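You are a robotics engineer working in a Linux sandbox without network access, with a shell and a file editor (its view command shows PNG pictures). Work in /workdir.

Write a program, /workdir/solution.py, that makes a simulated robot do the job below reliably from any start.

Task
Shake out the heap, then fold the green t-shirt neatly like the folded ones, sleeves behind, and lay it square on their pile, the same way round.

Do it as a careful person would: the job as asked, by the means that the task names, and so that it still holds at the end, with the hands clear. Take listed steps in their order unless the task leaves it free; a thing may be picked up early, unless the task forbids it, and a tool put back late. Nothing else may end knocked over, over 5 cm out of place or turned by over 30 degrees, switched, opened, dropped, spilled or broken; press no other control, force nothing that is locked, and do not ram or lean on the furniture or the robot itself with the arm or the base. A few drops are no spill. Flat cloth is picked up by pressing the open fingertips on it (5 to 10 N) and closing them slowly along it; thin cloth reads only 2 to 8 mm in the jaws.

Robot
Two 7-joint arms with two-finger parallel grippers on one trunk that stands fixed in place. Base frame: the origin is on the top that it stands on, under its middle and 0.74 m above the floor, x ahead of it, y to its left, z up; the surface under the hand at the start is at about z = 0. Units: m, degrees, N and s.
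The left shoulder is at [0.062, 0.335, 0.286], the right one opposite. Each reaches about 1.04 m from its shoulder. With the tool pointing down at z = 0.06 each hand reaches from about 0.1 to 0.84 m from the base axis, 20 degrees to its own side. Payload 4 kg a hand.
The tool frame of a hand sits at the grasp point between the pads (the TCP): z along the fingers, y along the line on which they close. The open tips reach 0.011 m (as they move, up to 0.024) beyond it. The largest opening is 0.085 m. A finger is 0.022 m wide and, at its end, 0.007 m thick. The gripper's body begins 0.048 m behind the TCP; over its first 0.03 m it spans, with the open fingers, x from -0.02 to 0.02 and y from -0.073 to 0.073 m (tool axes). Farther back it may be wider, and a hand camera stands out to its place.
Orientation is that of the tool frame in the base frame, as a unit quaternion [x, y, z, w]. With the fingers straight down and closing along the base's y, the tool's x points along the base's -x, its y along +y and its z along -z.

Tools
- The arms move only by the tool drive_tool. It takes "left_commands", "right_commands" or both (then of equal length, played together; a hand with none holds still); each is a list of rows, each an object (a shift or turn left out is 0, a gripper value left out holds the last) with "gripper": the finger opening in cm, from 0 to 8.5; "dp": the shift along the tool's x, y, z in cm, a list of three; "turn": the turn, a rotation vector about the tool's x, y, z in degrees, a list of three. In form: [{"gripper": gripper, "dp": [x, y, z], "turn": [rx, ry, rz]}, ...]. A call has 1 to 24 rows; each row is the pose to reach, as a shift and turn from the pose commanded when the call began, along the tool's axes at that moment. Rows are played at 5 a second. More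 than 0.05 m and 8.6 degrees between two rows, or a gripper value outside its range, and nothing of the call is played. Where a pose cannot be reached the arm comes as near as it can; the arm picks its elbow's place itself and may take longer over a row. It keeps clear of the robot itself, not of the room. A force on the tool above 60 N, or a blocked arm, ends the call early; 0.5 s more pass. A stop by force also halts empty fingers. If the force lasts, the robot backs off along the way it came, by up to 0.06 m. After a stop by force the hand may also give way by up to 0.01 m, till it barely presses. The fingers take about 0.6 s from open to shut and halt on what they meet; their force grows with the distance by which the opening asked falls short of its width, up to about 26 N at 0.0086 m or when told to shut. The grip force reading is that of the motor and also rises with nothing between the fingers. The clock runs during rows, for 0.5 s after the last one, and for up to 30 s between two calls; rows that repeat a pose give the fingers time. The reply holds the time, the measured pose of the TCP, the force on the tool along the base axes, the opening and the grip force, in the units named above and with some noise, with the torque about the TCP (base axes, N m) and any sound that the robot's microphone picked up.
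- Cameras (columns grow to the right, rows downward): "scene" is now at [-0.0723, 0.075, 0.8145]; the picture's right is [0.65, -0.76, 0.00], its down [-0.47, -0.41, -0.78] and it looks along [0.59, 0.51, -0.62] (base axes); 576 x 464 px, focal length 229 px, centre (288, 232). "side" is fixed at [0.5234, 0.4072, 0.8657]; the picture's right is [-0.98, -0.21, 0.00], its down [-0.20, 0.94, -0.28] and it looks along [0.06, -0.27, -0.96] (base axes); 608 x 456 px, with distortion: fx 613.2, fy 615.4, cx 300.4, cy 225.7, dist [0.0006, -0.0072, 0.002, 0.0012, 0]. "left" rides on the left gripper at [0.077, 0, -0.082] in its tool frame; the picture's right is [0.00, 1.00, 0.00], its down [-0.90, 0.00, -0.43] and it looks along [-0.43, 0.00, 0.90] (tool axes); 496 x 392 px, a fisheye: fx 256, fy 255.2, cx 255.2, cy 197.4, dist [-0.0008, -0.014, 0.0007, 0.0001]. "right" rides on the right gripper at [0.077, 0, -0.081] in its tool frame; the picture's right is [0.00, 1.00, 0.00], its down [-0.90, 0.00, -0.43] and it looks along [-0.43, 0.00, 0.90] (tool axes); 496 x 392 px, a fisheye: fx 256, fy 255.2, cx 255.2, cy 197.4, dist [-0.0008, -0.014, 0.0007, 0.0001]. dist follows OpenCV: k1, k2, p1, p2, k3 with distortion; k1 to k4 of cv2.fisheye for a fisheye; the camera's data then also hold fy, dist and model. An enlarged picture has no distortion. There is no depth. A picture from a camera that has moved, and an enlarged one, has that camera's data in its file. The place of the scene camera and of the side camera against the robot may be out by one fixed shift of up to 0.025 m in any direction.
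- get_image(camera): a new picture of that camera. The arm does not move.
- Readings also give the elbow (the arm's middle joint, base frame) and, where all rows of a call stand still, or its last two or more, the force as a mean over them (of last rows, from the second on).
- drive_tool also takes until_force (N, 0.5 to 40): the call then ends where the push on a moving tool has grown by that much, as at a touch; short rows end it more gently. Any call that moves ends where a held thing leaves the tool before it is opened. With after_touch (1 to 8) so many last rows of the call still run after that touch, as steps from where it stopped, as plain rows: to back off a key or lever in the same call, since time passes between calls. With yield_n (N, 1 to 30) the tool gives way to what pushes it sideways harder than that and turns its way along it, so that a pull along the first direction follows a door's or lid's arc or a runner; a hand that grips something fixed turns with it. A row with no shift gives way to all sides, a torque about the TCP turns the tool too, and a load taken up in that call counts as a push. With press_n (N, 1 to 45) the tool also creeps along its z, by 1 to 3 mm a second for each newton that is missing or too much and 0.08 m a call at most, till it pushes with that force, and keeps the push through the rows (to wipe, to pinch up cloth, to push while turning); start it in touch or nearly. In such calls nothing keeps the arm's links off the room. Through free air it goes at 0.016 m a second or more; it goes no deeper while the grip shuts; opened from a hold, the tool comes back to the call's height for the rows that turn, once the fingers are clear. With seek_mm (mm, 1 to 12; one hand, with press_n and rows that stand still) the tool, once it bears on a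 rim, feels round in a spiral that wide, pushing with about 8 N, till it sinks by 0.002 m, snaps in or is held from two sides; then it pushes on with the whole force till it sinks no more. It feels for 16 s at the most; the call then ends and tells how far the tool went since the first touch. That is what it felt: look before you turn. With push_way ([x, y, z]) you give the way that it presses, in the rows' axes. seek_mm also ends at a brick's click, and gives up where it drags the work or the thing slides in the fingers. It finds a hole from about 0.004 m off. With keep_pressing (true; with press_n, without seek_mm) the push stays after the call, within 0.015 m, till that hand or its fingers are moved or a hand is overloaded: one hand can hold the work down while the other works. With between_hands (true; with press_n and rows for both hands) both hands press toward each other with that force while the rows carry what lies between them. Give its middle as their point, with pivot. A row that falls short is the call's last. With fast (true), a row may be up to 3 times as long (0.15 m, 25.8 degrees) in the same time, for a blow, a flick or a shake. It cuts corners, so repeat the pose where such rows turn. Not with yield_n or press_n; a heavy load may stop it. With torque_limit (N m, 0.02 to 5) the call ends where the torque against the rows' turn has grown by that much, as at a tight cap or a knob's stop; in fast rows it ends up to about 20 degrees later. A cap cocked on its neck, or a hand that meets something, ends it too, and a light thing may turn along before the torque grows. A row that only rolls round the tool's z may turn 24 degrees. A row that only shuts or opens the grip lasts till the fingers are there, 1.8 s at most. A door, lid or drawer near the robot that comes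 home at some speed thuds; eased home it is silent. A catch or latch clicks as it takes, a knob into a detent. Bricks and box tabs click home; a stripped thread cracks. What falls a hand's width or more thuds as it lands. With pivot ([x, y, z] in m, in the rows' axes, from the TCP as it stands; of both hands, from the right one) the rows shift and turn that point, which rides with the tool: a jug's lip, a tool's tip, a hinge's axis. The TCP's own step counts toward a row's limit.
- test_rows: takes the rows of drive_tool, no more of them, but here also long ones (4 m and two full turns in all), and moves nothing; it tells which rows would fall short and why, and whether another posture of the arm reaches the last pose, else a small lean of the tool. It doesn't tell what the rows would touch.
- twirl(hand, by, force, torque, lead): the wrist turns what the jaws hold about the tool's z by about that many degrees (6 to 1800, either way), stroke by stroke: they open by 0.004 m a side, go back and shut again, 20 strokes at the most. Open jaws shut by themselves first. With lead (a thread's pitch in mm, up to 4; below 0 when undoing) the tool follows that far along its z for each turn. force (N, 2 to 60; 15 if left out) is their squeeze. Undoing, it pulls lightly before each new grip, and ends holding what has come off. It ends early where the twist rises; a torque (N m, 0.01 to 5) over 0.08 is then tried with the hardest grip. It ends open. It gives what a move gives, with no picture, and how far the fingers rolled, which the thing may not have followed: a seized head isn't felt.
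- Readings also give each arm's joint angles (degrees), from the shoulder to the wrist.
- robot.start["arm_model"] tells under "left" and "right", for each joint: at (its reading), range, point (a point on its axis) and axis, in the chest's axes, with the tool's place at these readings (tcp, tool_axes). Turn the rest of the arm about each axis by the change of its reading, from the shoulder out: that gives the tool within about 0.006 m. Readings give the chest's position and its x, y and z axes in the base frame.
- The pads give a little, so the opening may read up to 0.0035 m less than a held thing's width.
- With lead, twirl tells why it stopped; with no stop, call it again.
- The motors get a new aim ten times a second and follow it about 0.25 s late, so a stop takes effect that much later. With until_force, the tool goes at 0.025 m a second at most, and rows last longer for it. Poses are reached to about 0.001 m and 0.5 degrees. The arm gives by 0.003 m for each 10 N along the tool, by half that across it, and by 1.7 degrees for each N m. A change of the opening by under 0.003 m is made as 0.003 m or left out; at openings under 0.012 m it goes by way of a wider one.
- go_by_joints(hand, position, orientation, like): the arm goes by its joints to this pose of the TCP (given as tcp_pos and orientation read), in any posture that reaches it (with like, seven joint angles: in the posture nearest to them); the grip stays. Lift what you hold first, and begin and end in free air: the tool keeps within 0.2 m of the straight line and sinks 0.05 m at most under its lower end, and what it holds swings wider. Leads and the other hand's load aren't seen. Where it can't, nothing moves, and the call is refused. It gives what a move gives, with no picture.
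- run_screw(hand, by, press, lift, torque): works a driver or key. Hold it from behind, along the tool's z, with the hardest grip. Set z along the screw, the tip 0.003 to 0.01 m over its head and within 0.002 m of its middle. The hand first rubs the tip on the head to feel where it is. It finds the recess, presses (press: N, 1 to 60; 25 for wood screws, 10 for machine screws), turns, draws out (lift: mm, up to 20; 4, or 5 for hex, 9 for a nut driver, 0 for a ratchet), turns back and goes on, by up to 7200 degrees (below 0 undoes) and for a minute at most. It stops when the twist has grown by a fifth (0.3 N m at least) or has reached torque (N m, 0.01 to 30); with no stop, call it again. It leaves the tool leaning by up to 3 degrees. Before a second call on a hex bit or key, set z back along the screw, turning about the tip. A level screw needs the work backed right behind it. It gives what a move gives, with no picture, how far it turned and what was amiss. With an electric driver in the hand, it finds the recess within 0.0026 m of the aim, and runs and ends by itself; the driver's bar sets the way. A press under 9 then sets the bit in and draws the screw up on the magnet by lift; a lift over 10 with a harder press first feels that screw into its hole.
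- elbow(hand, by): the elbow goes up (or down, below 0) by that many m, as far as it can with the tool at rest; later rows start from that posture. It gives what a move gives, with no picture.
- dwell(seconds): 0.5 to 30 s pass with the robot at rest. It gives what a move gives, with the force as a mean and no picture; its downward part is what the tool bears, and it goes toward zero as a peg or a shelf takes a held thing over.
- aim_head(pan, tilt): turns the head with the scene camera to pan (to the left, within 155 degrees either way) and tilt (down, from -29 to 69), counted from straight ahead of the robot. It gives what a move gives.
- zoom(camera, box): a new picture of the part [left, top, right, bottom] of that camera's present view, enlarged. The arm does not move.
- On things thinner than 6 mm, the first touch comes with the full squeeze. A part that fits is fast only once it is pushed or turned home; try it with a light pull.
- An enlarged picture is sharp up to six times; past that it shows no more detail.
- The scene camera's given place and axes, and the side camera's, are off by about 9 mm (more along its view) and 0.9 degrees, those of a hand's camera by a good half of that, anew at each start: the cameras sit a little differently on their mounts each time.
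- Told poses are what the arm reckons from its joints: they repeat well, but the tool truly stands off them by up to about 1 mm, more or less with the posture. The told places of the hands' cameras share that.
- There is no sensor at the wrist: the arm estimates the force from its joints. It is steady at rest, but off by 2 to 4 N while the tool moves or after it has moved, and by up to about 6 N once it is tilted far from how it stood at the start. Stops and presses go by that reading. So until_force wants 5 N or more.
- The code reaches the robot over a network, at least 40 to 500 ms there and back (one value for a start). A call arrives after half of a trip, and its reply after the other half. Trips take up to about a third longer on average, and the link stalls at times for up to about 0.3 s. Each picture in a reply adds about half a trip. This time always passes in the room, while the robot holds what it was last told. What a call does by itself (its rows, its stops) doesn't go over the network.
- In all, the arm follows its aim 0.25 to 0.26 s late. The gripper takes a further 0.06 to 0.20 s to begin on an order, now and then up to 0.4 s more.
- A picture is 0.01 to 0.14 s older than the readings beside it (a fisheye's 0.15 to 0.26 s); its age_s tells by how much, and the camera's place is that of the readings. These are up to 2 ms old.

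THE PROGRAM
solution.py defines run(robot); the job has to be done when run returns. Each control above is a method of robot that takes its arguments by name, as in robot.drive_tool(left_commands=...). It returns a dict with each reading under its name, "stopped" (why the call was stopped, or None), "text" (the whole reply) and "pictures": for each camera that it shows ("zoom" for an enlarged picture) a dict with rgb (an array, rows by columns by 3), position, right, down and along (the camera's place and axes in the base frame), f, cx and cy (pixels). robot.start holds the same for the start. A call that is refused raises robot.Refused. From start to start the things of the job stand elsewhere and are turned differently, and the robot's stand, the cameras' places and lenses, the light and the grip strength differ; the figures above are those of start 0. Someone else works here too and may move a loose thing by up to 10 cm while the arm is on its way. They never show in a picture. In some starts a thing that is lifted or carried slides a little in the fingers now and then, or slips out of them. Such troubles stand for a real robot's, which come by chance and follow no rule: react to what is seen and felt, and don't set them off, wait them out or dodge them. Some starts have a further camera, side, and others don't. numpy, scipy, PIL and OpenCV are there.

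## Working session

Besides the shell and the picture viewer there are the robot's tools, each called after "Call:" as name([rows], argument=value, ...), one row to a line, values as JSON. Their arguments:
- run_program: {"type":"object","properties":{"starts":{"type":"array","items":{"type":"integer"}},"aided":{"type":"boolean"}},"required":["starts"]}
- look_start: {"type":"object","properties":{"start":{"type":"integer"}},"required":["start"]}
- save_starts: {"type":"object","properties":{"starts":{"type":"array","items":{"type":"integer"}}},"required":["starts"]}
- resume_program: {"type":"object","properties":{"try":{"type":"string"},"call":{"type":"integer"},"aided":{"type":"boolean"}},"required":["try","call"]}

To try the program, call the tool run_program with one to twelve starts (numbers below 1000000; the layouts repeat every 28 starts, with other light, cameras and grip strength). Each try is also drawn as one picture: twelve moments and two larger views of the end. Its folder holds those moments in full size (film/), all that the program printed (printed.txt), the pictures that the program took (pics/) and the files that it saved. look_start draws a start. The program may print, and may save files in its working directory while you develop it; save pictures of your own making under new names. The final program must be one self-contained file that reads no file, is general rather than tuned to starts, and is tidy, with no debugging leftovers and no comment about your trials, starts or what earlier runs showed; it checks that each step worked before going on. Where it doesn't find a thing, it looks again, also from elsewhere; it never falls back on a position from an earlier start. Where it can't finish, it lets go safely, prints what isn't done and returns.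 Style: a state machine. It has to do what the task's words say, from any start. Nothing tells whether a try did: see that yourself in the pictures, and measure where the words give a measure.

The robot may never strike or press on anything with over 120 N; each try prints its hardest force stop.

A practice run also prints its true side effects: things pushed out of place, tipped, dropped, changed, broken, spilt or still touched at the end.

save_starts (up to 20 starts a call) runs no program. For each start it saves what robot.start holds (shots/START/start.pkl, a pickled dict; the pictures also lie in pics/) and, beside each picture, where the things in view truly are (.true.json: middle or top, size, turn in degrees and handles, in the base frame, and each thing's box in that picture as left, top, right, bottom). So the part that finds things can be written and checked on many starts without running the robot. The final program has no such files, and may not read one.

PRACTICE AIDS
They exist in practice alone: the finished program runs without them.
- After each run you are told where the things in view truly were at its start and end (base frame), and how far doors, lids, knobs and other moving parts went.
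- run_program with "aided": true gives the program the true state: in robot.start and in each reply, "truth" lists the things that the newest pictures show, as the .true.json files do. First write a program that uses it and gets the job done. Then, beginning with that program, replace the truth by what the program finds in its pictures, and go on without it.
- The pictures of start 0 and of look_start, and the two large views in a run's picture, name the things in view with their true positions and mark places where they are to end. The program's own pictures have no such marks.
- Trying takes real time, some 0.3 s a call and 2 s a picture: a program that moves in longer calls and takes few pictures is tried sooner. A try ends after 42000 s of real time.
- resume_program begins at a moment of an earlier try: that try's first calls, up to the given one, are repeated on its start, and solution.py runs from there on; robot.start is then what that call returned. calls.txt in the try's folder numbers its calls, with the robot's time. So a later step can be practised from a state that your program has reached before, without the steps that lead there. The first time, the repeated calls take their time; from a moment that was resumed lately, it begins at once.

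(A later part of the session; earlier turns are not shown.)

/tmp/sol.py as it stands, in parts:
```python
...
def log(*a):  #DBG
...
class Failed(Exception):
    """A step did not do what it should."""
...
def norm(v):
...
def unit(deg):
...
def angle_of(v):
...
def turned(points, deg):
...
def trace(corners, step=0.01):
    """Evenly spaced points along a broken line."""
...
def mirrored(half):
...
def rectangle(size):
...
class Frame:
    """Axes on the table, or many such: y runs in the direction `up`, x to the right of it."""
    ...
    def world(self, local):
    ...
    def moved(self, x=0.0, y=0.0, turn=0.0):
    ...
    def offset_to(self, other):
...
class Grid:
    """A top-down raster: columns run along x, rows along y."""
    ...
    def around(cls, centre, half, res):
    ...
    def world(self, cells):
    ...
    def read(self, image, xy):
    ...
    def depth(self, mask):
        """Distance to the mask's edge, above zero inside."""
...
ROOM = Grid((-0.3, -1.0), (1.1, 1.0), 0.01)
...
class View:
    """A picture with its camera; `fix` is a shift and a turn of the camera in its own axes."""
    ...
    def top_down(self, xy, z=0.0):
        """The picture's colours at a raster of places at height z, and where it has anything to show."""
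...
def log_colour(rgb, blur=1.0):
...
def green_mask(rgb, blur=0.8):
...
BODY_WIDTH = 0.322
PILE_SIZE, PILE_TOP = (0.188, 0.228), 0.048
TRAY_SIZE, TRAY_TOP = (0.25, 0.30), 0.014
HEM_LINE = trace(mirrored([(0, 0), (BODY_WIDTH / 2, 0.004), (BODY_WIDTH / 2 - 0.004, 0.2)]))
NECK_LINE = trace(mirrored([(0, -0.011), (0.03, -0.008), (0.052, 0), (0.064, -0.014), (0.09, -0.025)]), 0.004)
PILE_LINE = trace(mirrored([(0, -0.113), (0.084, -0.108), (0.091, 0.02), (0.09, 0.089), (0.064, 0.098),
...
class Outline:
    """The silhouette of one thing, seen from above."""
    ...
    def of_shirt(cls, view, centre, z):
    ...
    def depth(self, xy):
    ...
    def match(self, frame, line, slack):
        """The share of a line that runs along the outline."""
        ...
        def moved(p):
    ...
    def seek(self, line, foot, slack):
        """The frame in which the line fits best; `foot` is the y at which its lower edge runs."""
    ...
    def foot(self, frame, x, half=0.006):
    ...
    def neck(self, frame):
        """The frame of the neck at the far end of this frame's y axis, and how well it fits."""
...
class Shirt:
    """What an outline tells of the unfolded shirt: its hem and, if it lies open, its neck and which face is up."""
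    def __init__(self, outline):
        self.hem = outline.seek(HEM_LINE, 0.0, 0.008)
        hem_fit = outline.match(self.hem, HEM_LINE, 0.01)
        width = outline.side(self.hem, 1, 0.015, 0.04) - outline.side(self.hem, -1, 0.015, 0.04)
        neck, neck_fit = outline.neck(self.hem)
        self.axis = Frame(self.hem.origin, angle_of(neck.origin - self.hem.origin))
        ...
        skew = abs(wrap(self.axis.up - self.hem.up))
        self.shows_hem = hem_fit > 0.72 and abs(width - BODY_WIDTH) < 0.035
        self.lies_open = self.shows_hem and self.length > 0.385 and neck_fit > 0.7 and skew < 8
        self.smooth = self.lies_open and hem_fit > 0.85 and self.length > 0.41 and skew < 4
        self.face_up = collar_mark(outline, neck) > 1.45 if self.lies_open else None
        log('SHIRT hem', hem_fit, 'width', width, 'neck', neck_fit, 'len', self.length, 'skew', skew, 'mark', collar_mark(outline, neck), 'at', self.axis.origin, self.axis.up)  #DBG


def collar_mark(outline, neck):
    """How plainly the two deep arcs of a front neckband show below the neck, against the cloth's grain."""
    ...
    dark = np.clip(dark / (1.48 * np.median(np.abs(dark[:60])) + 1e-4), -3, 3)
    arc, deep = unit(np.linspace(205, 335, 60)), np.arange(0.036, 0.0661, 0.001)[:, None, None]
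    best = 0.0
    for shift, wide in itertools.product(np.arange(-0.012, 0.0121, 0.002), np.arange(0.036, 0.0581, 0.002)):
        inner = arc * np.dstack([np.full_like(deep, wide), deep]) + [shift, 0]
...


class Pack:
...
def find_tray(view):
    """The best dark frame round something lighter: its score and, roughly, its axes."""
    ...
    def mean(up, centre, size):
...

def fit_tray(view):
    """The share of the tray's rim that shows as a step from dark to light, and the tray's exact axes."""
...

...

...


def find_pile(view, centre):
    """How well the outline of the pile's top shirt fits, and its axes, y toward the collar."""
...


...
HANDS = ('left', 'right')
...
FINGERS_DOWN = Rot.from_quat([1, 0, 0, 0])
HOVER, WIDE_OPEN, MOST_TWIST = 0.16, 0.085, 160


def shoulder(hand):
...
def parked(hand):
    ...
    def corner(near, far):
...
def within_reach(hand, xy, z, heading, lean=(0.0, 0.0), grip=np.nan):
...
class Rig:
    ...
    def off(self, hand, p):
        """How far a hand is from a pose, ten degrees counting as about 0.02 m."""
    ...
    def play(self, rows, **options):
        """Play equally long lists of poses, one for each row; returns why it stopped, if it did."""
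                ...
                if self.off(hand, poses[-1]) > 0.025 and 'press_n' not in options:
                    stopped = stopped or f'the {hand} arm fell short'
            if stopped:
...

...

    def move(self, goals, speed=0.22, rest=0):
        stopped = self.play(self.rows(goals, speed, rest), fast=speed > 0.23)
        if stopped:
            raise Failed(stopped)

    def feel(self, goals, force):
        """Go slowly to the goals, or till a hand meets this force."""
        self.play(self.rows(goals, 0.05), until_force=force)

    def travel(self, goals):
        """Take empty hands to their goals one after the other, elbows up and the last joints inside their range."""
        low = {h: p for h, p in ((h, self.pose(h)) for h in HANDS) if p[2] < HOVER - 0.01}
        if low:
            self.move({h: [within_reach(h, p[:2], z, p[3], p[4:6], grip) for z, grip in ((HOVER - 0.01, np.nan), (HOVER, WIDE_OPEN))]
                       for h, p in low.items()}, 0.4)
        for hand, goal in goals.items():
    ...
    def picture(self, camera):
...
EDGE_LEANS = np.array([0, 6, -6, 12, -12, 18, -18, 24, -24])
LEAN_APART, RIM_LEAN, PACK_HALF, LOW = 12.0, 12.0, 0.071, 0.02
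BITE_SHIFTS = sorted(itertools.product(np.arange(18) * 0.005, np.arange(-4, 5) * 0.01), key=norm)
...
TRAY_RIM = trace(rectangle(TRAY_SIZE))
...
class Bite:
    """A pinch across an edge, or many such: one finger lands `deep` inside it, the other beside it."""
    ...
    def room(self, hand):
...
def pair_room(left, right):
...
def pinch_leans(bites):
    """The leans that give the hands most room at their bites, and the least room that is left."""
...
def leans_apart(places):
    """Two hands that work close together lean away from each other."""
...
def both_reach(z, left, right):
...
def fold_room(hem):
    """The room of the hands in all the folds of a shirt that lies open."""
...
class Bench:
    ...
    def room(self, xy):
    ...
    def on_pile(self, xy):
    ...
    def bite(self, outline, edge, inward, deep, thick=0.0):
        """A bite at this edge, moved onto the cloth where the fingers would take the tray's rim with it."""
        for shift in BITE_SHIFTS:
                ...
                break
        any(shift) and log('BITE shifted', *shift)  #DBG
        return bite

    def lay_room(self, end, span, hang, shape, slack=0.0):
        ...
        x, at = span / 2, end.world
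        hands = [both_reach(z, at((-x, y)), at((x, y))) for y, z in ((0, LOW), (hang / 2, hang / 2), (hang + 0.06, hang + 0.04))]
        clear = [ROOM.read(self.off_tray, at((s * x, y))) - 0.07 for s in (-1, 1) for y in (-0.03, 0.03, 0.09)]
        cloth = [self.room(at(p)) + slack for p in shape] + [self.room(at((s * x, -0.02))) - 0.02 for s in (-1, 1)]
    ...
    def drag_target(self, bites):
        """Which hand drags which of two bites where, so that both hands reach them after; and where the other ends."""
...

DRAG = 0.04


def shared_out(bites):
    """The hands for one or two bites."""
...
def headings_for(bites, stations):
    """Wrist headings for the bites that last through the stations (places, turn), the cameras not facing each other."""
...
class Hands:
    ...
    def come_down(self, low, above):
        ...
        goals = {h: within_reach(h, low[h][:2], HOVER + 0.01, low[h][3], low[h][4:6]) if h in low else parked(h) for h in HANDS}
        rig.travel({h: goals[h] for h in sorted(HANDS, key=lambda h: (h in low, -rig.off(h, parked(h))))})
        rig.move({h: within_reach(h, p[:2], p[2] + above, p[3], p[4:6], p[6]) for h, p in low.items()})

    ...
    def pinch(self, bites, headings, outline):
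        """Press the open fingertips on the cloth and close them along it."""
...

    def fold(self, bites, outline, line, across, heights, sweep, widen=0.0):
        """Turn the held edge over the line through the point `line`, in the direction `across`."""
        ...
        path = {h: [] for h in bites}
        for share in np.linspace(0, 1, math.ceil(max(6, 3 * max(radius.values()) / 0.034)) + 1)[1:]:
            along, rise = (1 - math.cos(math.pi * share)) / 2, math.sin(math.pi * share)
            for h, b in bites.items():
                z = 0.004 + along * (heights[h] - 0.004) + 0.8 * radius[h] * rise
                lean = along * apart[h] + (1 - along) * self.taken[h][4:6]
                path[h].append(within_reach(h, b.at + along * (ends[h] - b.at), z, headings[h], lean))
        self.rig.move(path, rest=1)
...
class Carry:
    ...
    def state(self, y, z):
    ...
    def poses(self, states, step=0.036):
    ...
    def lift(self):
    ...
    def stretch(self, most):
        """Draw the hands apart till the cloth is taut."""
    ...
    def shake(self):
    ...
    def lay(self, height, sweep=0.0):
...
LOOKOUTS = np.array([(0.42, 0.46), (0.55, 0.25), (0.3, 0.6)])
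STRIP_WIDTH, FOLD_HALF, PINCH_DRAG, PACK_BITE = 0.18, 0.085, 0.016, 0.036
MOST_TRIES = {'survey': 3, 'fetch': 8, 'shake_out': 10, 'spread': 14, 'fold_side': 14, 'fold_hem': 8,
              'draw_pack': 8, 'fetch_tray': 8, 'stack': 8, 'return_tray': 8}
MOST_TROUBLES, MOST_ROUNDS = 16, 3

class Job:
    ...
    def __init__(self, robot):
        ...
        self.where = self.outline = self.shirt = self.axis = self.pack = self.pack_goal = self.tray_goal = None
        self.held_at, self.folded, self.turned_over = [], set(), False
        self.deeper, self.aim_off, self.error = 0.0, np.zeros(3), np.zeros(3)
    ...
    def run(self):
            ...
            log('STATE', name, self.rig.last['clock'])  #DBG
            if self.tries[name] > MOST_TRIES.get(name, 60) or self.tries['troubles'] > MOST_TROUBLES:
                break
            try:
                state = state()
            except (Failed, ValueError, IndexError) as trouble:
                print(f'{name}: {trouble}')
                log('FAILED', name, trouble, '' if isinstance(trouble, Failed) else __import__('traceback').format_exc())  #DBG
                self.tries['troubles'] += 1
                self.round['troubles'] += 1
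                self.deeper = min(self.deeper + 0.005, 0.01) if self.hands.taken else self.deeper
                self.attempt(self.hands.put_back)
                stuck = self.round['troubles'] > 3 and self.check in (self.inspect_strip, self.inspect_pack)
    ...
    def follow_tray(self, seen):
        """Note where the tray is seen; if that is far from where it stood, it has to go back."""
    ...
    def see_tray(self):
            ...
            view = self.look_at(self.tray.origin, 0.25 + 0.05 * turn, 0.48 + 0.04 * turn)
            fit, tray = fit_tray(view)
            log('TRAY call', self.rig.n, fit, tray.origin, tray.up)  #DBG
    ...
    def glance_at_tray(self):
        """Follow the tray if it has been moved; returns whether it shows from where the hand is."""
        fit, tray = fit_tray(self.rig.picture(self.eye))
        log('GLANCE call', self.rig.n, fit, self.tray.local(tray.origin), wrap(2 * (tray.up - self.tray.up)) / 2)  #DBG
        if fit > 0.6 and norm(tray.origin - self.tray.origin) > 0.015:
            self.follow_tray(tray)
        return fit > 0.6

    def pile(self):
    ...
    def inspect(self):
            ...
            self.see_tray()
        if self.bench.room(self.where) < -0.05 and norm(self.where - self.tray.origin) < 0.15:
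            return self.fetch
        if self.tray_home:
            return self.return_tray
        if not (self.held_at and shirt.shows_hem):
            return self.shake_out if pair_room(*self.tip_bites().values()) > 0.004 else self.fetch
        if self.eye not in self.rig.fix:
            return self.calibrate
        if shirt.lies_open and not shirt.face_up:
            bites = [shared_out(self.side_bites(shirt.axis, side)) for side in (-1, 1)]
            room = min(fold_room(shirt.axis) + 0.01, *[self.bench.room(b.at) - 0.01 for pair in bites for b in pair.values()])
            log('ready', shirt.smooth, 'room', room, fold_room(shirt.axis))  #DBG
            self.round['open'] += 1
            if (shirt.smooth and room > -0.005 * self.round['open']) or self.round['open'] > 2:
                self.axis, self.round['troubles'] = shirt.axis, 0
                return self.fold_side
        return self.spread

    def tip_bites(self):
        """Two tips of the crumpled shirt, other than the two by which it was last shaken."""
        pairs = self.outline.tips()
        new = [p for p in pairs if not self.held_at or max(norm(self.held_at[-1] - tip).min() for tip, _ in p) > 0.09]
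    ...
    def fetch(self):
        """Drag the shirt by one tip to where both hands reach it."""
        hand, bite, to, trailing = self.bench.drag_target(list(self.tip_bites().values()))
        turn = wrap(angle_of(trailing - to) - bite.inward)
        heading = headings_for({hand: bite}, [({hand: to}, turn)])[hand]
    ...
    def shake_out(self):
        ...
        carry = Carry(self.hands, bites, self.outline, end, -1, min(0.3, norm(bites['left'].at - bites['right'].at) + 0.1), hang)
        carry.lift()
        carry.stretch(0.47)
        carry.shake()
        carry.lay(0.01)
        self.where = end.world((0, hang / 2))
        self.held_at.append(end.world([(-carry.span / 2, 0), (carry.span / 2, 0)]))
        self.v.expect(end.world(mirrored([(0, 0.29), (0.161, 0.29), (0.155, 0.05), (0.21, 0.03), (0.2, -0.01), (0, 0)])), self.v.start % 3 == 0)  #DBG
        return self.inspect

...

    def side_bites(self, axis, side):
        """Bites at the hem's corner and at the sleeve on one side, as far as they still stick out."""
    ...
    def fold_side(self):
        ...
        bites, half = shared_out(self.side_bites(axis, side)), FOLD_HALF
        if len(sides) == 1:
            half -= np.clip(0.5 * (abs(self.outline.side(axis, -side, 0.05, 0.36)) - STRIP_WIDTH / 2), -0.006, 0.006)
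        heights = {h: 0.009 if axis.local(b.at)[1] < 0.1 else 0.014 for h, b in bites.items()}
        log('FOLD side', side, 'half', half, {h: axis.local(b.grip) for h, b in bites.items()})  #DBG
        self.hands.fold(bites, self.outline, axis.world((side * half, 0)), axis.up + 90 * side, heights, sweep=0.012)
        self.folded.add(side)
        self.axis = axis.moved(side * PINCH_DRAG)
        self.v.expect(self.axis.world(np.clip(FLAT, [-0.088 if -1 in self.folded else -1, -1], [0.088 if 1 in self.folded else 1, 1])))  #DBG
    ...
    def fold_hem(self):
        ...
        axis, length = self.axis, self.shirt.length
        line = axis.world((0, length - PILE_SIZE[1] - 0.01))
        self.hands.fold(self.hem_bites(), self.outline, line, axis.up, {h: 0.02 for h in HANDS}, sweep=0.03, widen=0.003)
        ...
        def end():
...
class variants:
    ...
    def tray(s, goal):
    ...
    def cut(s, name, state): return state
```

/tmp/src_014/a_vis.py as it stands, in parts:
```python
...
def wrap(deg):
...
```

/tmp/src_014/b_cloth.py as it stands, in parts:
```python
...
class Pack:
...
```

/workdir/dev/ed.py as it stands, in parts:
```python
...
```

View /workdir/view/a.jpg

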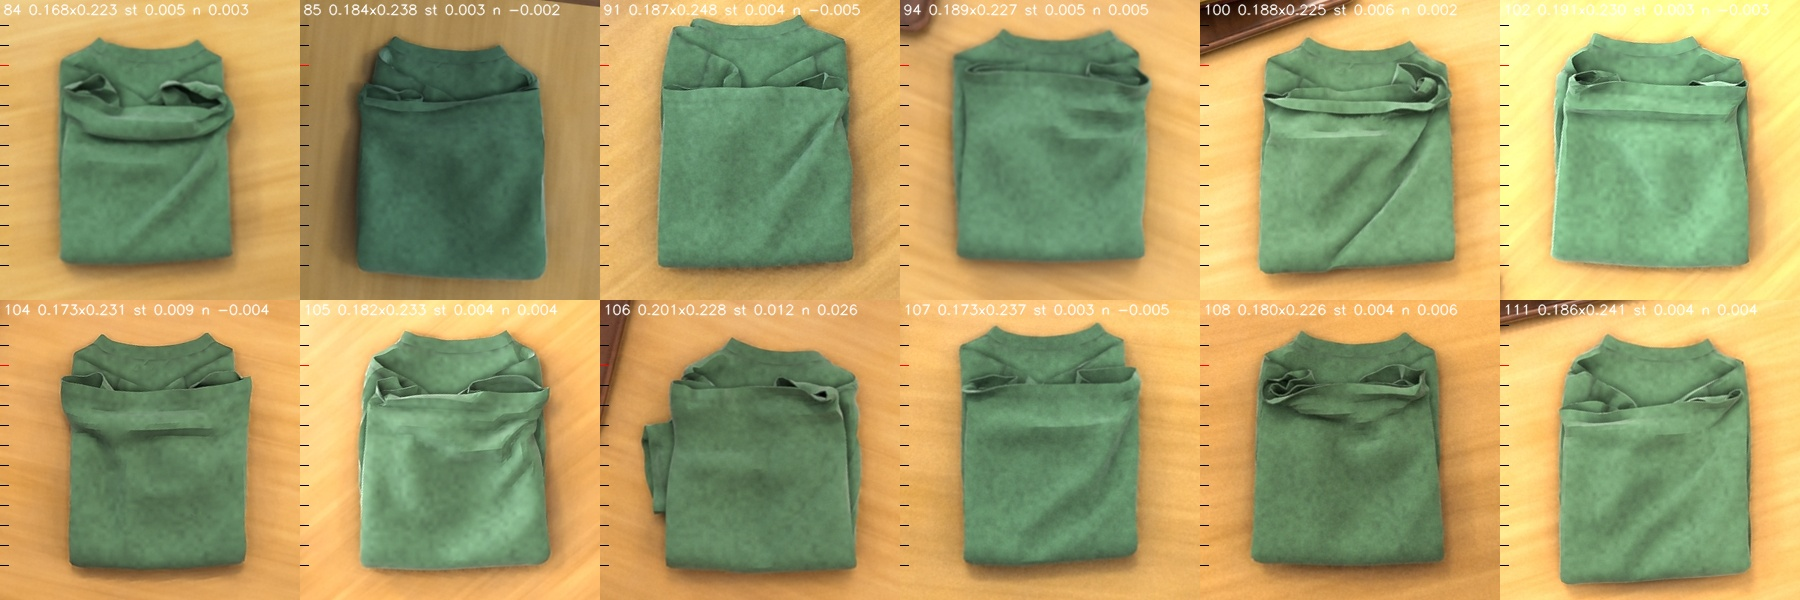

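```bash
cd /workdir && python3 - <<'E'
import sys; sys.path.insert(0,'dev')
from ed import *
# --- vision
sub(B,"""NECK_LINE = trace(""","""HEM_CORNERS = trace(mirrored([(0, 0), (BODY_WIDTH / 2 - 0.003, 0.004), (BODY_WIDTH / 2 - 0.004, 0.09)]))
NECK_LINE = trace(""")
cut(B,"        self.hem = outline.seek(HEM_LINE, 0.0, 0.008)","        neck, neck_fit = outline.neck(self.hem)","""        hems = []
        for line in (HEM_CORNERS, HEM_CORNERS * [0.9, 1]):
            hem = outline.seek(line, 0.0, 0.008)
            width = outline.side(hem, 1, 0.015, 0.04) - outline.side(hem, -1, 0.015, 0.04)
            hems.append((outline.match(hem, line, 0.01) * (0.27 < width < 0.35), width, hem))
        corner_fit, width, self.hem = max(hems, key=lambda h: h[0])
        hem_fit = outline.match(self.hem, HEM_LINE, 0.01)
""")
sub(B,"""        self.shows_hem = hem_fit > 0.72 and abs(width - BODY_WIDTH) < 0.035
        self.lies_open = self.shows_hem and self.length > 0.385 and neck_fit > 0.7 and skew < 8
        self.smooth = self.lies_open and hem_fit > 0.85 and self.length > 0.41 and skew < 4
        self.face_up = collar_mark(outline, neck) > 1.45 if self.lies_open else None
        log('SHIRT hem', hem_fit,""","""        self.shows_hem = corner_fit > 0.8
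        self.lies_open = self.shows_hem and width > 0.287 and self.length > 0.385 and neck_fit > 0.7 and skew < 8
        self.smooth = self.lies_open and hem_fit > 0.85 and self.length > 0.41 and skew < 4
        self.face_up = collar_mark(outline, neck) > 1.5 if self.lies_open else None
        log('SHIRT corners', corner_fit, 'hem', hem_fit,""")
sub(B,"np.arange(0.036, 0.0661, 0.001)[:, None, None]","np.arange(0.043, 0.0661, 0.001)[:, None, None]")
sub(B,"np.arange(0.036, 0.0581, 0.002)):","np.arange(0.036, 0.0521, 0.002)):")
cut(B,"def fit_tray(view):","def find_pile(",'''def fit_rim(view, frame):
    """The share of the tray's rim, where no green cloth hides it, that shows as a step from dark to light; and its axes."""
    grid = Grid.around(frame.origin, 0.26, 0.001)
    rgb, seen = view.top_down(grid.xy, TRAY_TOP - 0.002)
    light, bare = log_colour(rgb, 1.5).mean(-1), grid.depth(seen & ~green_mask(rgb, 2.0)) > 0.004
    rim = trace(rectangle(TRAY_SIZE), 0.008)
    rim = rim[np.abs(rim / TRAY_SIZE).min(1) < 0.4]
    outward = np.trunc(rim / TRAY_SIZE * 2.01)

    def steps(f, scale):
        outer, inner = f.world(scale * rim + 0.003 * outward), f.world(scale * rim - 0.003 * outward)
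        return (grid.read(light, outer) - grid.read(light, inner)) * grid.read(bare, outer)

    for count, step in ((6, 0.003), (4, 0.001)):
        near = np.arange(-count, count + 1) * step
        frame, scale = max(((frame.moved(x, y, 400 * t), scale) for x, y, t in itertools.product(near, near, near)
                            for scale in (1.0, 0.98, 1.02)), key=lambda f: np.clip(steps(*f), 0, 0.7).mean())
    return float((steps(frame, scale) > 0.15).mean() / max(grid.read(bare, frame.world(rim + 0.003 * outward)).mean(), 0.7)), frame


def fit_tray(view, expected):
    """The fit and the exact axes of the tray: near where it is expected or, failing that, anywhere."""
    near = fit_rim(view, expected)
    return near if near[0] > 0.85 else max(near, fit_rim(view, find_tray(view)[1]), key=lambda f: f[0] + 0.1 * (f is near))


''')
sub(F,"fit, tray = fit_tray(view)","fit, tray = fit_tray(view, self.tray)")
sub(F,"fit, tray = fit_tray(self.rig.picture(self.eye))","fit, tray = fit_tray(self.rig.picture(self.eye), self.tray)")
sub(F,"""        if fit > 0.6 and norm(tray.origin - self.tray.origin) > 0.015:
            self.follow_tray(tray)
        return fit > 0.6
""","""        moved = norm(tray.origin - self.tray.origin) > 0.02
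        if moved and fit > 0.88:
            self.follow_tray(tray)
        return fit > 0.65 and not moved
""")
sub(F,"returns whether it shows from where the hand is.","returns whether it shows in its place from where the hand is.")
# --- rig
sub(C,"stopped = stopped or f'the {hand} arm fell short'","stopped = stopped or FELL_SHORT")
sub(C,"HOVER, WIDE_OPEN, MOST_TWIST = 0.16, 0.085, 160\n","HOVER, WIDE_OPEN, MOST_TWIST = 0.16, 0.085, 160\nFELL_SHORT = 'an arm fell short'\n")
cut(C,"    def move(self, goals, speed=0.22, rest=0):","    def feel(",'''    def move(self, goals, speed=0.22, rest=0):
        """Go through the goals; where an arm falls just short of a row on the way, go on with the next."""
        rows = self.rows(goals, speed, rest)
        for _ in range(7):
            stopped = self.play(rows, fast=speed > 0.23)
            if not stopped:
                return
            offs = np.max([[self.off(h, p) for p in poses] for h, poses in rows.items()], 0)
            if stopped != FELL_SHORT or offs.min() > 0.03 or offs.argmin() == len(offs) - 1:
                break
            log('SHORT', offs.min(), offs.argmin(), len(offs))  #DBG
            rows = self.rows({h: poses[offs.argmin() + 1:] for h, poses in rows.items()}, speed)
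        raise Failed(stopped)

''')
# --- plan
sub(D,"LEAN_APART, RIM_LEAN, PACK_HALF, LOW = 12.0, 12.0, 0.071, 0.02","LEAN_APART, RIM_LEAN, PACK_HALF, LOW, DRAG = 12.0, 12.0, 0.071, 0.02, 0.04")
sub(E,"DRAG = 0.04\n\n\n","")
sub(D,"""        hands = [both_reach(z, at((-x, y)), at((x, y))) for y, z in ((0, LOW), (hang / 2, hang / 2), (hang + 0.06, hang + 0.04))]
""","""        way = [(0, LOW), *[(DRAG + z, max(z, LOW)) for z in np.linspace(0, hang + 0.03, 6)]]
        hands = [both_reach(z, at((-x, y)), at((x, y))) for y, z in way]
""")
cut(D,'        """A bite at this edge, moved onto the cloth where',"        any(shift) and log(",'''        """A bite at this edge, moved onto the cloth where the fingers would take the tray's rim or miss the table."""
        for shift in BITE_SHIFTS:
            place = edge + turned(shift, inward)
            bite = Bite(place, inward, deep, thick, PILE_TOP * self.on_pile(place + deep * unit(inward)))
            jaws = bite.at + np.linspace(-0.5, 0.5, 9)[:, None] * bite.opening * unit(inward)
            off_rim = norm(self.tray.local(jaws)[:, None] - TRAY_RIM).min()
            clear = bite.floor or (off_rim > 0.025 and ROOM.read(self.on_table, jaws).min() > 0.012)
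            if clear and (not any(shift) or outline.depth(bite.grip[None]) > 0.011):
                break
''')
# --- hands
sub(E,"""        rig.travel({h: goals[h] for h in sorted(HANDS, key=lambda h: (h in low, -rig.off(h, parked(h))))})
""","""        order = sorted(HANDS, key=lambda h: (h in low, -rig.off(h, parked(h))))
        try:
            rig.travel({h: goals[h] for h in order})
        except Failed:
            rig.travel({h: parked(h) for h in order[::-1]})
            rig.travel({h: goals[h] for h in order[::-1]})
""")
cut(E,"    def fold(self, bites, outline, line, across, heights, sweep, widen=0.0):","        for share in np.linspace(0, 1, math.ceil(max(6,",'''    def fold(self, bites, outline, line, across, heights, sweep, widen=0.0, pull=0.0):
        """Turn the held edge over the line through the point `line`, in the direction `across`.

        Before that, the whole cloth is drawn back by `pull`.
        """
        way = unit(across)
        radius = {h: (line - b.grip) @ way for h, b in bites.items()}
        middle = np.mean([b.at for b in bites.values()], 0)
        starts = {h: b.at - pull * way for h, b in bites.items()}
        ends = {h: b.grip + (2 * radius[h] - pull - 0.01 - b.opening / 4) * way + widen * unit(angle_of(b.at - middle))
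                for h, b in bites.items()}
        headings, apart = headings_for(bites, [(starts, 0), (ends, 0)]), leans_apart(ends)
        self.pinch(bites, headings, outline)
        if pull:
            self.rig.move({h: within_reach(h, starts[h], 0.01, headings[h], self.taken[h][4:6]) for h in bites}, 0.08)
        path = {h: [] for h in bites}
''')
sub(E,"""            for h, b in bites.items():
                z = 0.004""","""            for h in bites:
                z = 0.004""")
sub(E,"within_reach(h, b.at + along * (ends[h] - b.at), z, headings[h], lean)","within_reach(h, starts[h] + along * (ends[h] - starts[h]), z, headings[h], lean)")
# --- job
sub(F,"""MOST_TRIES = {'survey': 3, 'fetch': 8, 'shake_out': 10, 'spread': 14, 'fold_side': 14, 'fold_hem': 8,
              'draw_pack': 8, 'fetch_tray': 8, 'stack': 8, 'return_tray': 8}
MOST_TROUBLES, MOST_ROUNDS = 16, 3""","""MOST_TRIES = {'survey': 3, 'fetch': 12, 'shake_out': 16, 'spread': 18, 'fold_side': 14, 'fold_hem': 8,
              'draw_pack': 8, 'fetch_tray': 8, 'stack': 8, 'return_tray': 10}
MOST_TROUBLES, MOST_ROUNDS = 20, 3""")
sub(F,"MOST_TRIES.get(name, 60)","MOST_TRIES.get(name, 80)")
sub(F,"""                state = state()
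""","""                state = state()
                self.setbacks *= name.startswith('inspect')
""")
sub(F,"""                self.round['troubles'] += 1
""","""                self.round['troubles'] += 1
                self.setbacks += 1
""")
sub(F,"self.held_at, self.folded, self.turned_over = [], set(), False","self.held_at, self.folded, self.turned_over, self.setbacks = [], set(), False, 0")
cut(F,"        if self.bench.room(self.where) < -0.05 and","    def tip_bites(self):",'''        if self.tray_home:
            return self.return_tray
        if self.bench.on_pile(self.where) or self.setbacks % 3 == 2:
            return self.fetch
        if shirt.lies_open:
            self.round['in vain'] = 0
        if not (self.held_at and shirt.shows_hem) or self.round['in vain'] > 1:
            return self.shake_out if pair_room(*self.tip_bites().values()) > 0.004 else self.fetch
        if self.eye not in self.rig.fix:
            return self.calibrate
        if shirt.lies_open and not shirt.face_up:
            self.round['open'] += 1
            log('ready', shirt.smooth, 'room', *self.first_fold(shirt.axis), fold_room(shirt.axis))  #DBG
            if (shirt.smooth and self.first_fold(shirt.axis)[0] > -0.008 * self.round['open']) or self.round['open'] > 2:
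                self.axis, self.round['troubles'] = shirt.axis, 0
                return self.fold_side
        return self.spread

''')
sub(F,'''        """Drag the shirt by one tip to where both hands reach it."""
        hand, bite, to, trailing = self.bench.drag_target(list(self.tip_bites().values()))
''','''        """Drag the shirt to where both hands reach it: by one tip or, from the pile, by one side."""
        bites, pile = list(self.tip_bites().values()), self.pile()
        if self.bench.on_pile(self.where):
            edges = {s: s * min(s * self.outline.side(pile, s, -0.05, -0.01), PILE_SIZE[0] / 2) for s in (-1, 1)}
            bites = [Bite(pile.world((x, -0.03)), pile.up + 90 * s, 0.04, floor=PILE_TOP) for s, x in edges.items()]
        hand, bite, to, trailing = self.bench.drag_target(bites)
''')
sub(F,"""        self.where = end.world((0, hang / 2))
""","""        self.where, self.round['in vain'] = end.world((0, hang / 2)), 0
""")
sub(F,"""        carry.lift()
        carry.shake()
        carry.lay(0.008, sweep=0.015)
        self.where = end.world((0, 0.2))
""","""        carry.lift()
        if span < HEM_SPAN - 0.025:
            carry.stretch(HEM_SPAN)
        carry.shake()
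        carry.lay(0.008, sweep=0.015)
        self.where = end.world((0, 0.2))
        self.round['in vain'] += 1
""")
sub(F,"STRIP_WIDTH, FOLD_HALF, PINCH_DRAG, PACK_BITE = 0.18, 0.085, 0.016, 0.036","HEM_SPAN, STRIP_WIDTH, FOLD_HALF, PINCH_DRAG, PACK_BITE = 0.3, 0.18, 0.085, 0.016, 0.036")
cut(F,"    def side_bites(self, axis, side):","        if len(sides) == 1:",'''    def side_tips(self, axis, side):
        """The hem's corner and the sleeve's tip on one side, in the shirt's axes."""
        x = self.outline.side(axis, side, 0.015, 0.04)
        local = axis.local(self.outline.points)
        local = local[np.abs(local[:, 1] - self.shirt.length + 0.12) < 0.08]
        tip = local[(side * local[:, 0] + 0.25 * local[:, 1]).argmax()] if len(local) else (0.0, 0.0)
        return np.array([(x, self.outline.foot(axis, x - side * 0.02) + 0.014), (tip[0], tip[1] - 0.004)])

    def side_bites(self, axis, side):
        """Bites at the hem's corner and at the sleeve on one side, as far as they still stick out."""
        (corner, tip), across, bites = self.side_tips(axis, side), axis.up + 90 * side, []
        if side * corner[0] > FOLD_HALF + 0.035:
            bites.append(self.bench.bite(self.outline, axis.world(corner), across, 0.025 + self.deeper))
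        if side * tip[0] > FOLD_HALF + 0.035:
            sleeves = [self.bench.bite(self.outline, axis.world(tip - (side * inset, 0)), across, 0.034 + self.deeper)
                       for inset in (0.0, 0.015, 0.03, 0.045)]
            bites.append(max(sleeves, key=lambda b: min(pinch_leans(shared_out([*bites, b]))[1], 0.002)))
        return bites

    def first_fold(self, axis):
        """The room for the folds, the side to begin with, and how far to pull the shirt that way to free the other."""
        options = []
        for side in (-1, 1):
            own = min(self.bench.room(axis.world(self.side_tips(axis, side))).min() - 0.025,
                      pinch_leans(shared_out(self.side_bites(axis, side)))[1] + 0.01)
            for pull in (0.0, 0.025, 0.04, 0.055, 0.07):
                other = self.bench.room(axis.moved(side * (pull + PINCH_DRAG)).world(self.side_tips(axis, -side))).min() - 0.035
                options.append((min(own, other, fold_room(axis.moved(side * pull)) + 0.01), side, pull))
        return max(options, key=lambda o: min(o[0], 0.005) - 0.1 * o[2] + 0.001 * axis.world((o[1], 0))[0])

    def fold_side(self):
        """Fold one side with its sleeve onto the back."""
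        self.check, axis = self.inspect_strip, self.axis
        sides = [s for s in (-1, 1) if self.side_bites(axis, s)]
        side, pull = max(sides, key=lambda s: s in self.folded), 0.0
        if len(sides) == 2 and not self.folded:
            _, side, pull = self.first_fold(axis)
        bites, half = shared_out(self.side_bites(axis, side)), FOLD_HALF
''')
sub(F,"log('FOLD side', side, 'half', half,","log('FOLD side', side, 'pull', pull, 'half', half,")
sub(F,"heights, sweep=0.012)\n        self.folded.add(side)\n        self.axis = axis.moved(side * PINCH_DRAG)","heights, sweep=0.012, pull=pull)\n        self.folded.add(side)\n        self.axis = axis.moved(side * (pull + PINCH_DRAG))")
sub(F,"line = axis.world((0, length - PILE_SIZE[1] - 0.01))","line = axis.world((0, length - PILE_SIZE[1]))")
E
python3 dev/build.py /tmp/sol.py; cat > dev/chk3.py <<'E'
from new import *
import pickle
D=pickle.load(open('/tmp/inspects.pkl','rb')); M=[]
for d in D:
    v=View(pic(d['f'])); o=Outline.of_shirt(v,d['c'],0.004); sh=Shirt(o); old=Frame(*d['hemf'])
    dd=old.offset_to(sh.hem)
    if sh.shows_hem!=d['hem'] or sh.lies_open!=d['open'] or (d['hem'] and (abs(dd[0])>0.004 or abs(dd[2])>1.5)): print(d['s'],d['n'],'hem',d['hem'],sh.shows_hem,'open',d['open'],sh.lies_open,np.round(dd,3))
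    if sh.lies_open: M.append((round(collar_mark(o,o.neck(sh.hem)[0]),2),d['s'],d['n'],int(sh.smooth)))
M.sort(); print([m for m in M if 0.95<m[0]<2.0], 'unsmooth',[m for m in M if not m[3]])
E
python3 dev/chk3.py
```

```text
1682 lines
56 41 hem False True open False False [ 0.008  0.    -0.358]
57 55 hem False True open False False [  0.191   0.158 133.056]
57 75 hem False True open False False [-2.300e-02 -1.000e-03 -2.599e+00]
66 23 hem False True open False False [ 0.002  0.001 -0.306]
78 85 hem True True open False False [ 0.004 -0.     0.701]
78 92 hem True True open False False [ 0.005 -0.     0.831]
78 97 hem True True open False False [ 0.004 -0.     0.769]
78 102 hem True True open False False [ 0.004 -0.     0.824]
78 107 hem True True open False False [ 0.004 -0.     0.76 ]
78 126 hem False True open False False [-0.001  0.     0.592]
78 129 hem False True open False False [-0.     0.     0.602]
78 134 hem False True open False False [ 0.    -0.     0.579]
78 139 hem False True open False False [-0.    -0.     0.514]
78 144 hem False True open False False [-0.     0.     0.619]
78 149 hem False True open False False [0.    0.    0.539]
78 154 hem False True open False False [-0.    0.    0.51]
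84 23 hem False True open False False [ 0.009  0.    -0.095]
84 42 hem False True open False False [8.00000e-03 2.53000e-01 1.76766e+02]
84 61 hem False True open False False [-2.1000e-02  1.3300e-01  1.3847e+02]
84 80 hem False True open False False [-5.00000e-03  2.10000e-01  1.57936e+02]
84 91 hem False True open False False [3.00000e-03 1.92000e-01 1.53183e+02]
84 200 hem True True open True True [-0.005  0.     0.529]
91 155 hem True True open False False [-0.008 -0.     0.138]
91 297 hem False True open False False [ 0.018 -0.     0.663]
91 309 hem False True open False False [ 0.018 -0.     0.656]
91 319 hem False True open False False [ 0.019 -0.     0.832]
91 331 hem False True open False False [ 0.019 -0.     0.693]
91 343 hem False True open False False [ 0.019 -0.     0.705]
91 355 hem False True open False False [ 0.019 -0.     0.801]
91 367 hem False True open False False [ 0.019 -0.     0.625]
91 379 hem False True open False False [ 0.019 -0.     0.604]
91 391 hem False True open False False [ 0.019 -0.     0.657]
94 23 hem False True open False False [ 0.005  0.001 -0.573]
104 23 hem False True open False False [ 0.002  0.001 -0.122]
106 326 hem False True open False False [0.002 0.004 1.934]
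107 23 hem False True open False False [0.01  0.001 0.585]
108 40 hem False True open False False [1.00000e-02 2.62000e-01 1.78858e+02]
[(0.99, '102', 55, 1), (1.0, '60', 58, 1), (1.0, '62', 54, 1), (1.0, '84', 238, 1), (1.08, '63', 54, 1), (1.38, '94', 86, 1), (1.75, '66', 126, 1), (1.85, '66', 69, 1), (1.87, '91', 198, 1), (1.87, '91', 210, 1), (1.89, '66', 88, 1), (1.89, '91', 192, 1), (1.92, '91', 54, 1)] unsmooth [(0.81, '94', 124, 0), (2.89, '84', 200, 0)]
```

```bash
cd /workdir && cat > dev/hem3.py <<'E'
from new import *
import pickle
D=pickle.load(open('/tmp/inspects.pkl','rb')); R=[]; last=None
for d in D:
    v=View(pic(d['f'])); o=Outline.of_shirt(v,d['c'],0.004); hs=[]
    for line in (HEM_CORNERS, HEM_CORNERS*[0.9,1]):
        h=o.seek(line,0.0,0.008); w=o.side(h,1,0.015,0.04)-o.side(h,-1,0.015,0.04)
        hs.append((min(o.match(h,p,0.01) for p in np.array_split(line,5))*(0.27<w<0.35),o.match(h,line,0.01),w,h))
    m,fit,w,h=max(hs,key=lambda h:h[0])
    if last and last[0]==d['s'] and abs(last[1]-m)<0.03 and abs(last[2]-w)<0.004: continue
    last=(d['s'],m,w)
    if (d['hem'] and m<0.8) or (not d['hem'] and m>0.5):
        R.append((m,upright(d['f'],h.world((0,0.15)),h.up,0.3,200,0.004,f"{d['s']}#{d['n']} {m:.2f} {fit:.2f} {w:.2f} {'Y' if d['hem'] else 'n'}")))
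R.sort(key=lambda r:-r[0]); sheet([r[1] for r in R[:27]],9,'/workdir/view/a.jpg')
E
python3 dev/hem3.py
```

```text
(no output)
```

View /workdir/view/a.jpg

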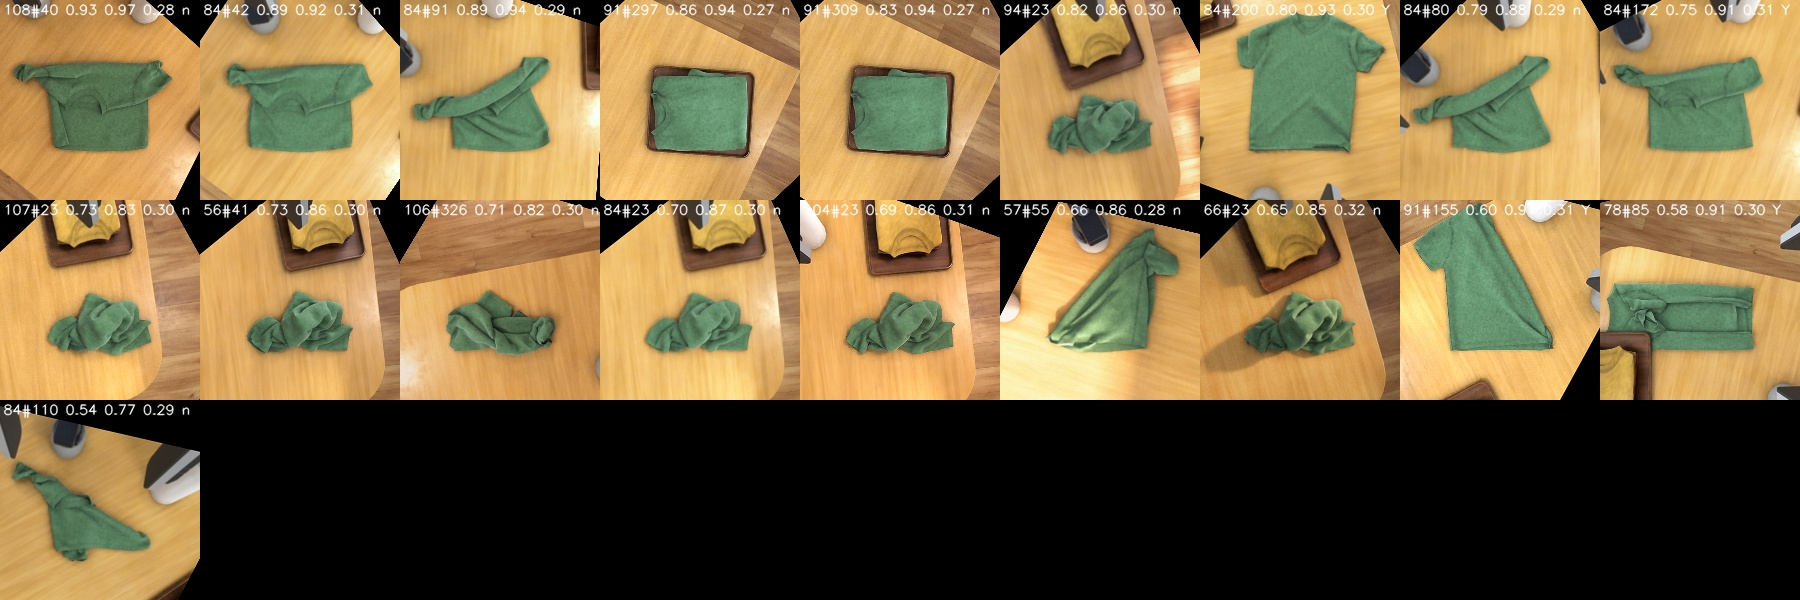

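```bash
cd /workdir && python3 - <<'E'
import sys; sys.path.insert(0,'dev')
from ed import *
sub(B,"self.shows_hem = corner_fit > 0.8\n","self.shows_hem = corner_fit > 0.85 and outline.area > 0.06\n")
E
cat > dev/chk4.py <<'E'
from new import *
import time
for s in sys.argv[1:]:
    run='/workdir/runs/014_start'+s; F=files(run); tray=None; out=[]; moved=False
    for l in open(run+'/debug.txt'):
        if l.startswith('STATE') and ('fetch_tray' in l or 'return_tray' in l): moved=True
        if l.startswith('TRAY'):
            p=nums(l); n=int(p[0]); now=Frame(p[2:4],p[4])
            if (p[1]<0.9 and n<180) :
                t=time.time(); fit,f=fit_tray(View(pic(F[n])),now if tray is None or moved else tray); out.append(f"T{n} {p[1]:.2f}>{fit:.2f} {np.round((tray or now).local(f.origin),3)} {time.time()-t:.1f}s")
            if p[1]>0.8: tray=now; moved=False
        if l.startswith('GLANCE') and not moved:
            p=nums(l); n=int(p[0])
            if 0.25<p[1]<0.8:
                t=time.time(); fit,f=fit_tray(View(pic(F[n])),tray); out.append(f"G{n} {p[1]:.2f}>{fit:.2f} {np.round(tray.local(f.origin),3)} {wrap(2*(f.up-tray.up))/2:.0f}")
        if l.startswith('RESULT'):
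            n=int(l.split()[-1]); o=Outline.of_shirt(View(pic(F[n])),tray.origin,0.06)
            out.append('MARK %s'%[round(collar_mark(o,Pack(o,tray.up+a).neck),2) for a in (0,180)])
    print(s,' | '.join(out))
E
(python3 dev/chk4.py 100 84 85 91 94 102 > /tmp/a.txt &  python3 dev/chk4.py 104 105 107 108 111 > /tmp/b.txt; wait; cat /tmp/a.txt /tmp/b.txt)
```

```text
100 G13 0.30>0.65 [ 0.002 -0.004] 0 | G32 0.54>0.84 [0.001 0.007] -0 | G43 0.51>0.85 [0.    0.004] 0 | G62 0.53>0.84 [-0.     0.001] -0 | G151 0.64>1.00 [0.003 0.003] 0 | T157 0.56>0.89 [ 0.004 -0.003] 0.9s | T159 0.58>0.90 [ 0.004 -0.004] 0.9s | T168 0.57>0.92 [ 0.004 -0.005] 0.9s | T177 0.56>0.93 [ 0.003 -0.006] 0.9s
84 G62 0.56>0.80 [-0.01  -0.017] 0 | G81 0.62>0.82 [-0.002 -0.009] 0 | G111 0.64>0.78 [-0.001 -0.011] 0 | G128 0.63>0.78 [-0.001 -0.011] 0 | G145 0.63>0.77 [-0.001 -0.011] 0 | G156 0.64>0.77 [-0.002 -0.012] 1 | G173 0.62>0.78 [-0.001 -0.011] 0 | MARK [1.0, 3.83]
85 G32 0.61>0.68 [0.019 0.013] 0 | G41 0.59>0.73 [0.006 0.003] 0 | G59 0.56>0.74 [ 0.006 -0.011] 0 | MARK [0.83, 2.51]
91 G72 0.53>0.76 [-0.001 -0.002] 0 | G136 0.45>0.75 [-0.001 -0.001] 0 | G156 0.50>0.82 [-0.001 -0.001] 0 | G193 0.73>0.81 [-0.011 -0.004] 0 | G199 0.76>0.83 [-0.009 -0.004] 1 | G205 0.73>0.82 [-0.012 -0.005] 0 | G211 0.73>0.83 [-0.009 -0.004] 1 | MARK [0.76, 1.11]
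94 G41 0.62>0.90 [0.01  0.003] 0 | G50 0.60>0.77 [ 0.002 -0.   ] 0 | MARK [1.17, 3.42]
102 T118 0.80>1.00 [-0.013 -0.014] 0.9s | MARK [0.84, 3.85]
104 G41 0.64>0.73 [-0.016 -0.016] 0 | G69 0.62>0.71 [-0.009 -0.014] 1 | G86 0.39>0.71 [-0.009 -0.015] 0 | MARK [0.88, 3.76]
105 G118 0.77>0.93 [0.006 0.005] 0 | MARK [0.97, 3.32]
107 T94 0.84>0.94 [-0.002  0.004] 1.0s | T113 0.89>0.89 [-0.002  0.004] 1.0s | T179 0.85>0.85 [-0.09  -0.302] 2.2s | MARK [1.14, 3.17]
108 MARK [0.72, 3.37]
111 G45 0.54>0.85 [-0.015 -0.018] 0 | G63 0.55>0.65 [-0.022 -0.011] 0 | G142 0.77>1.00 [-0.007 -0.011] -0 | MARK [0.89, 4.11]
```

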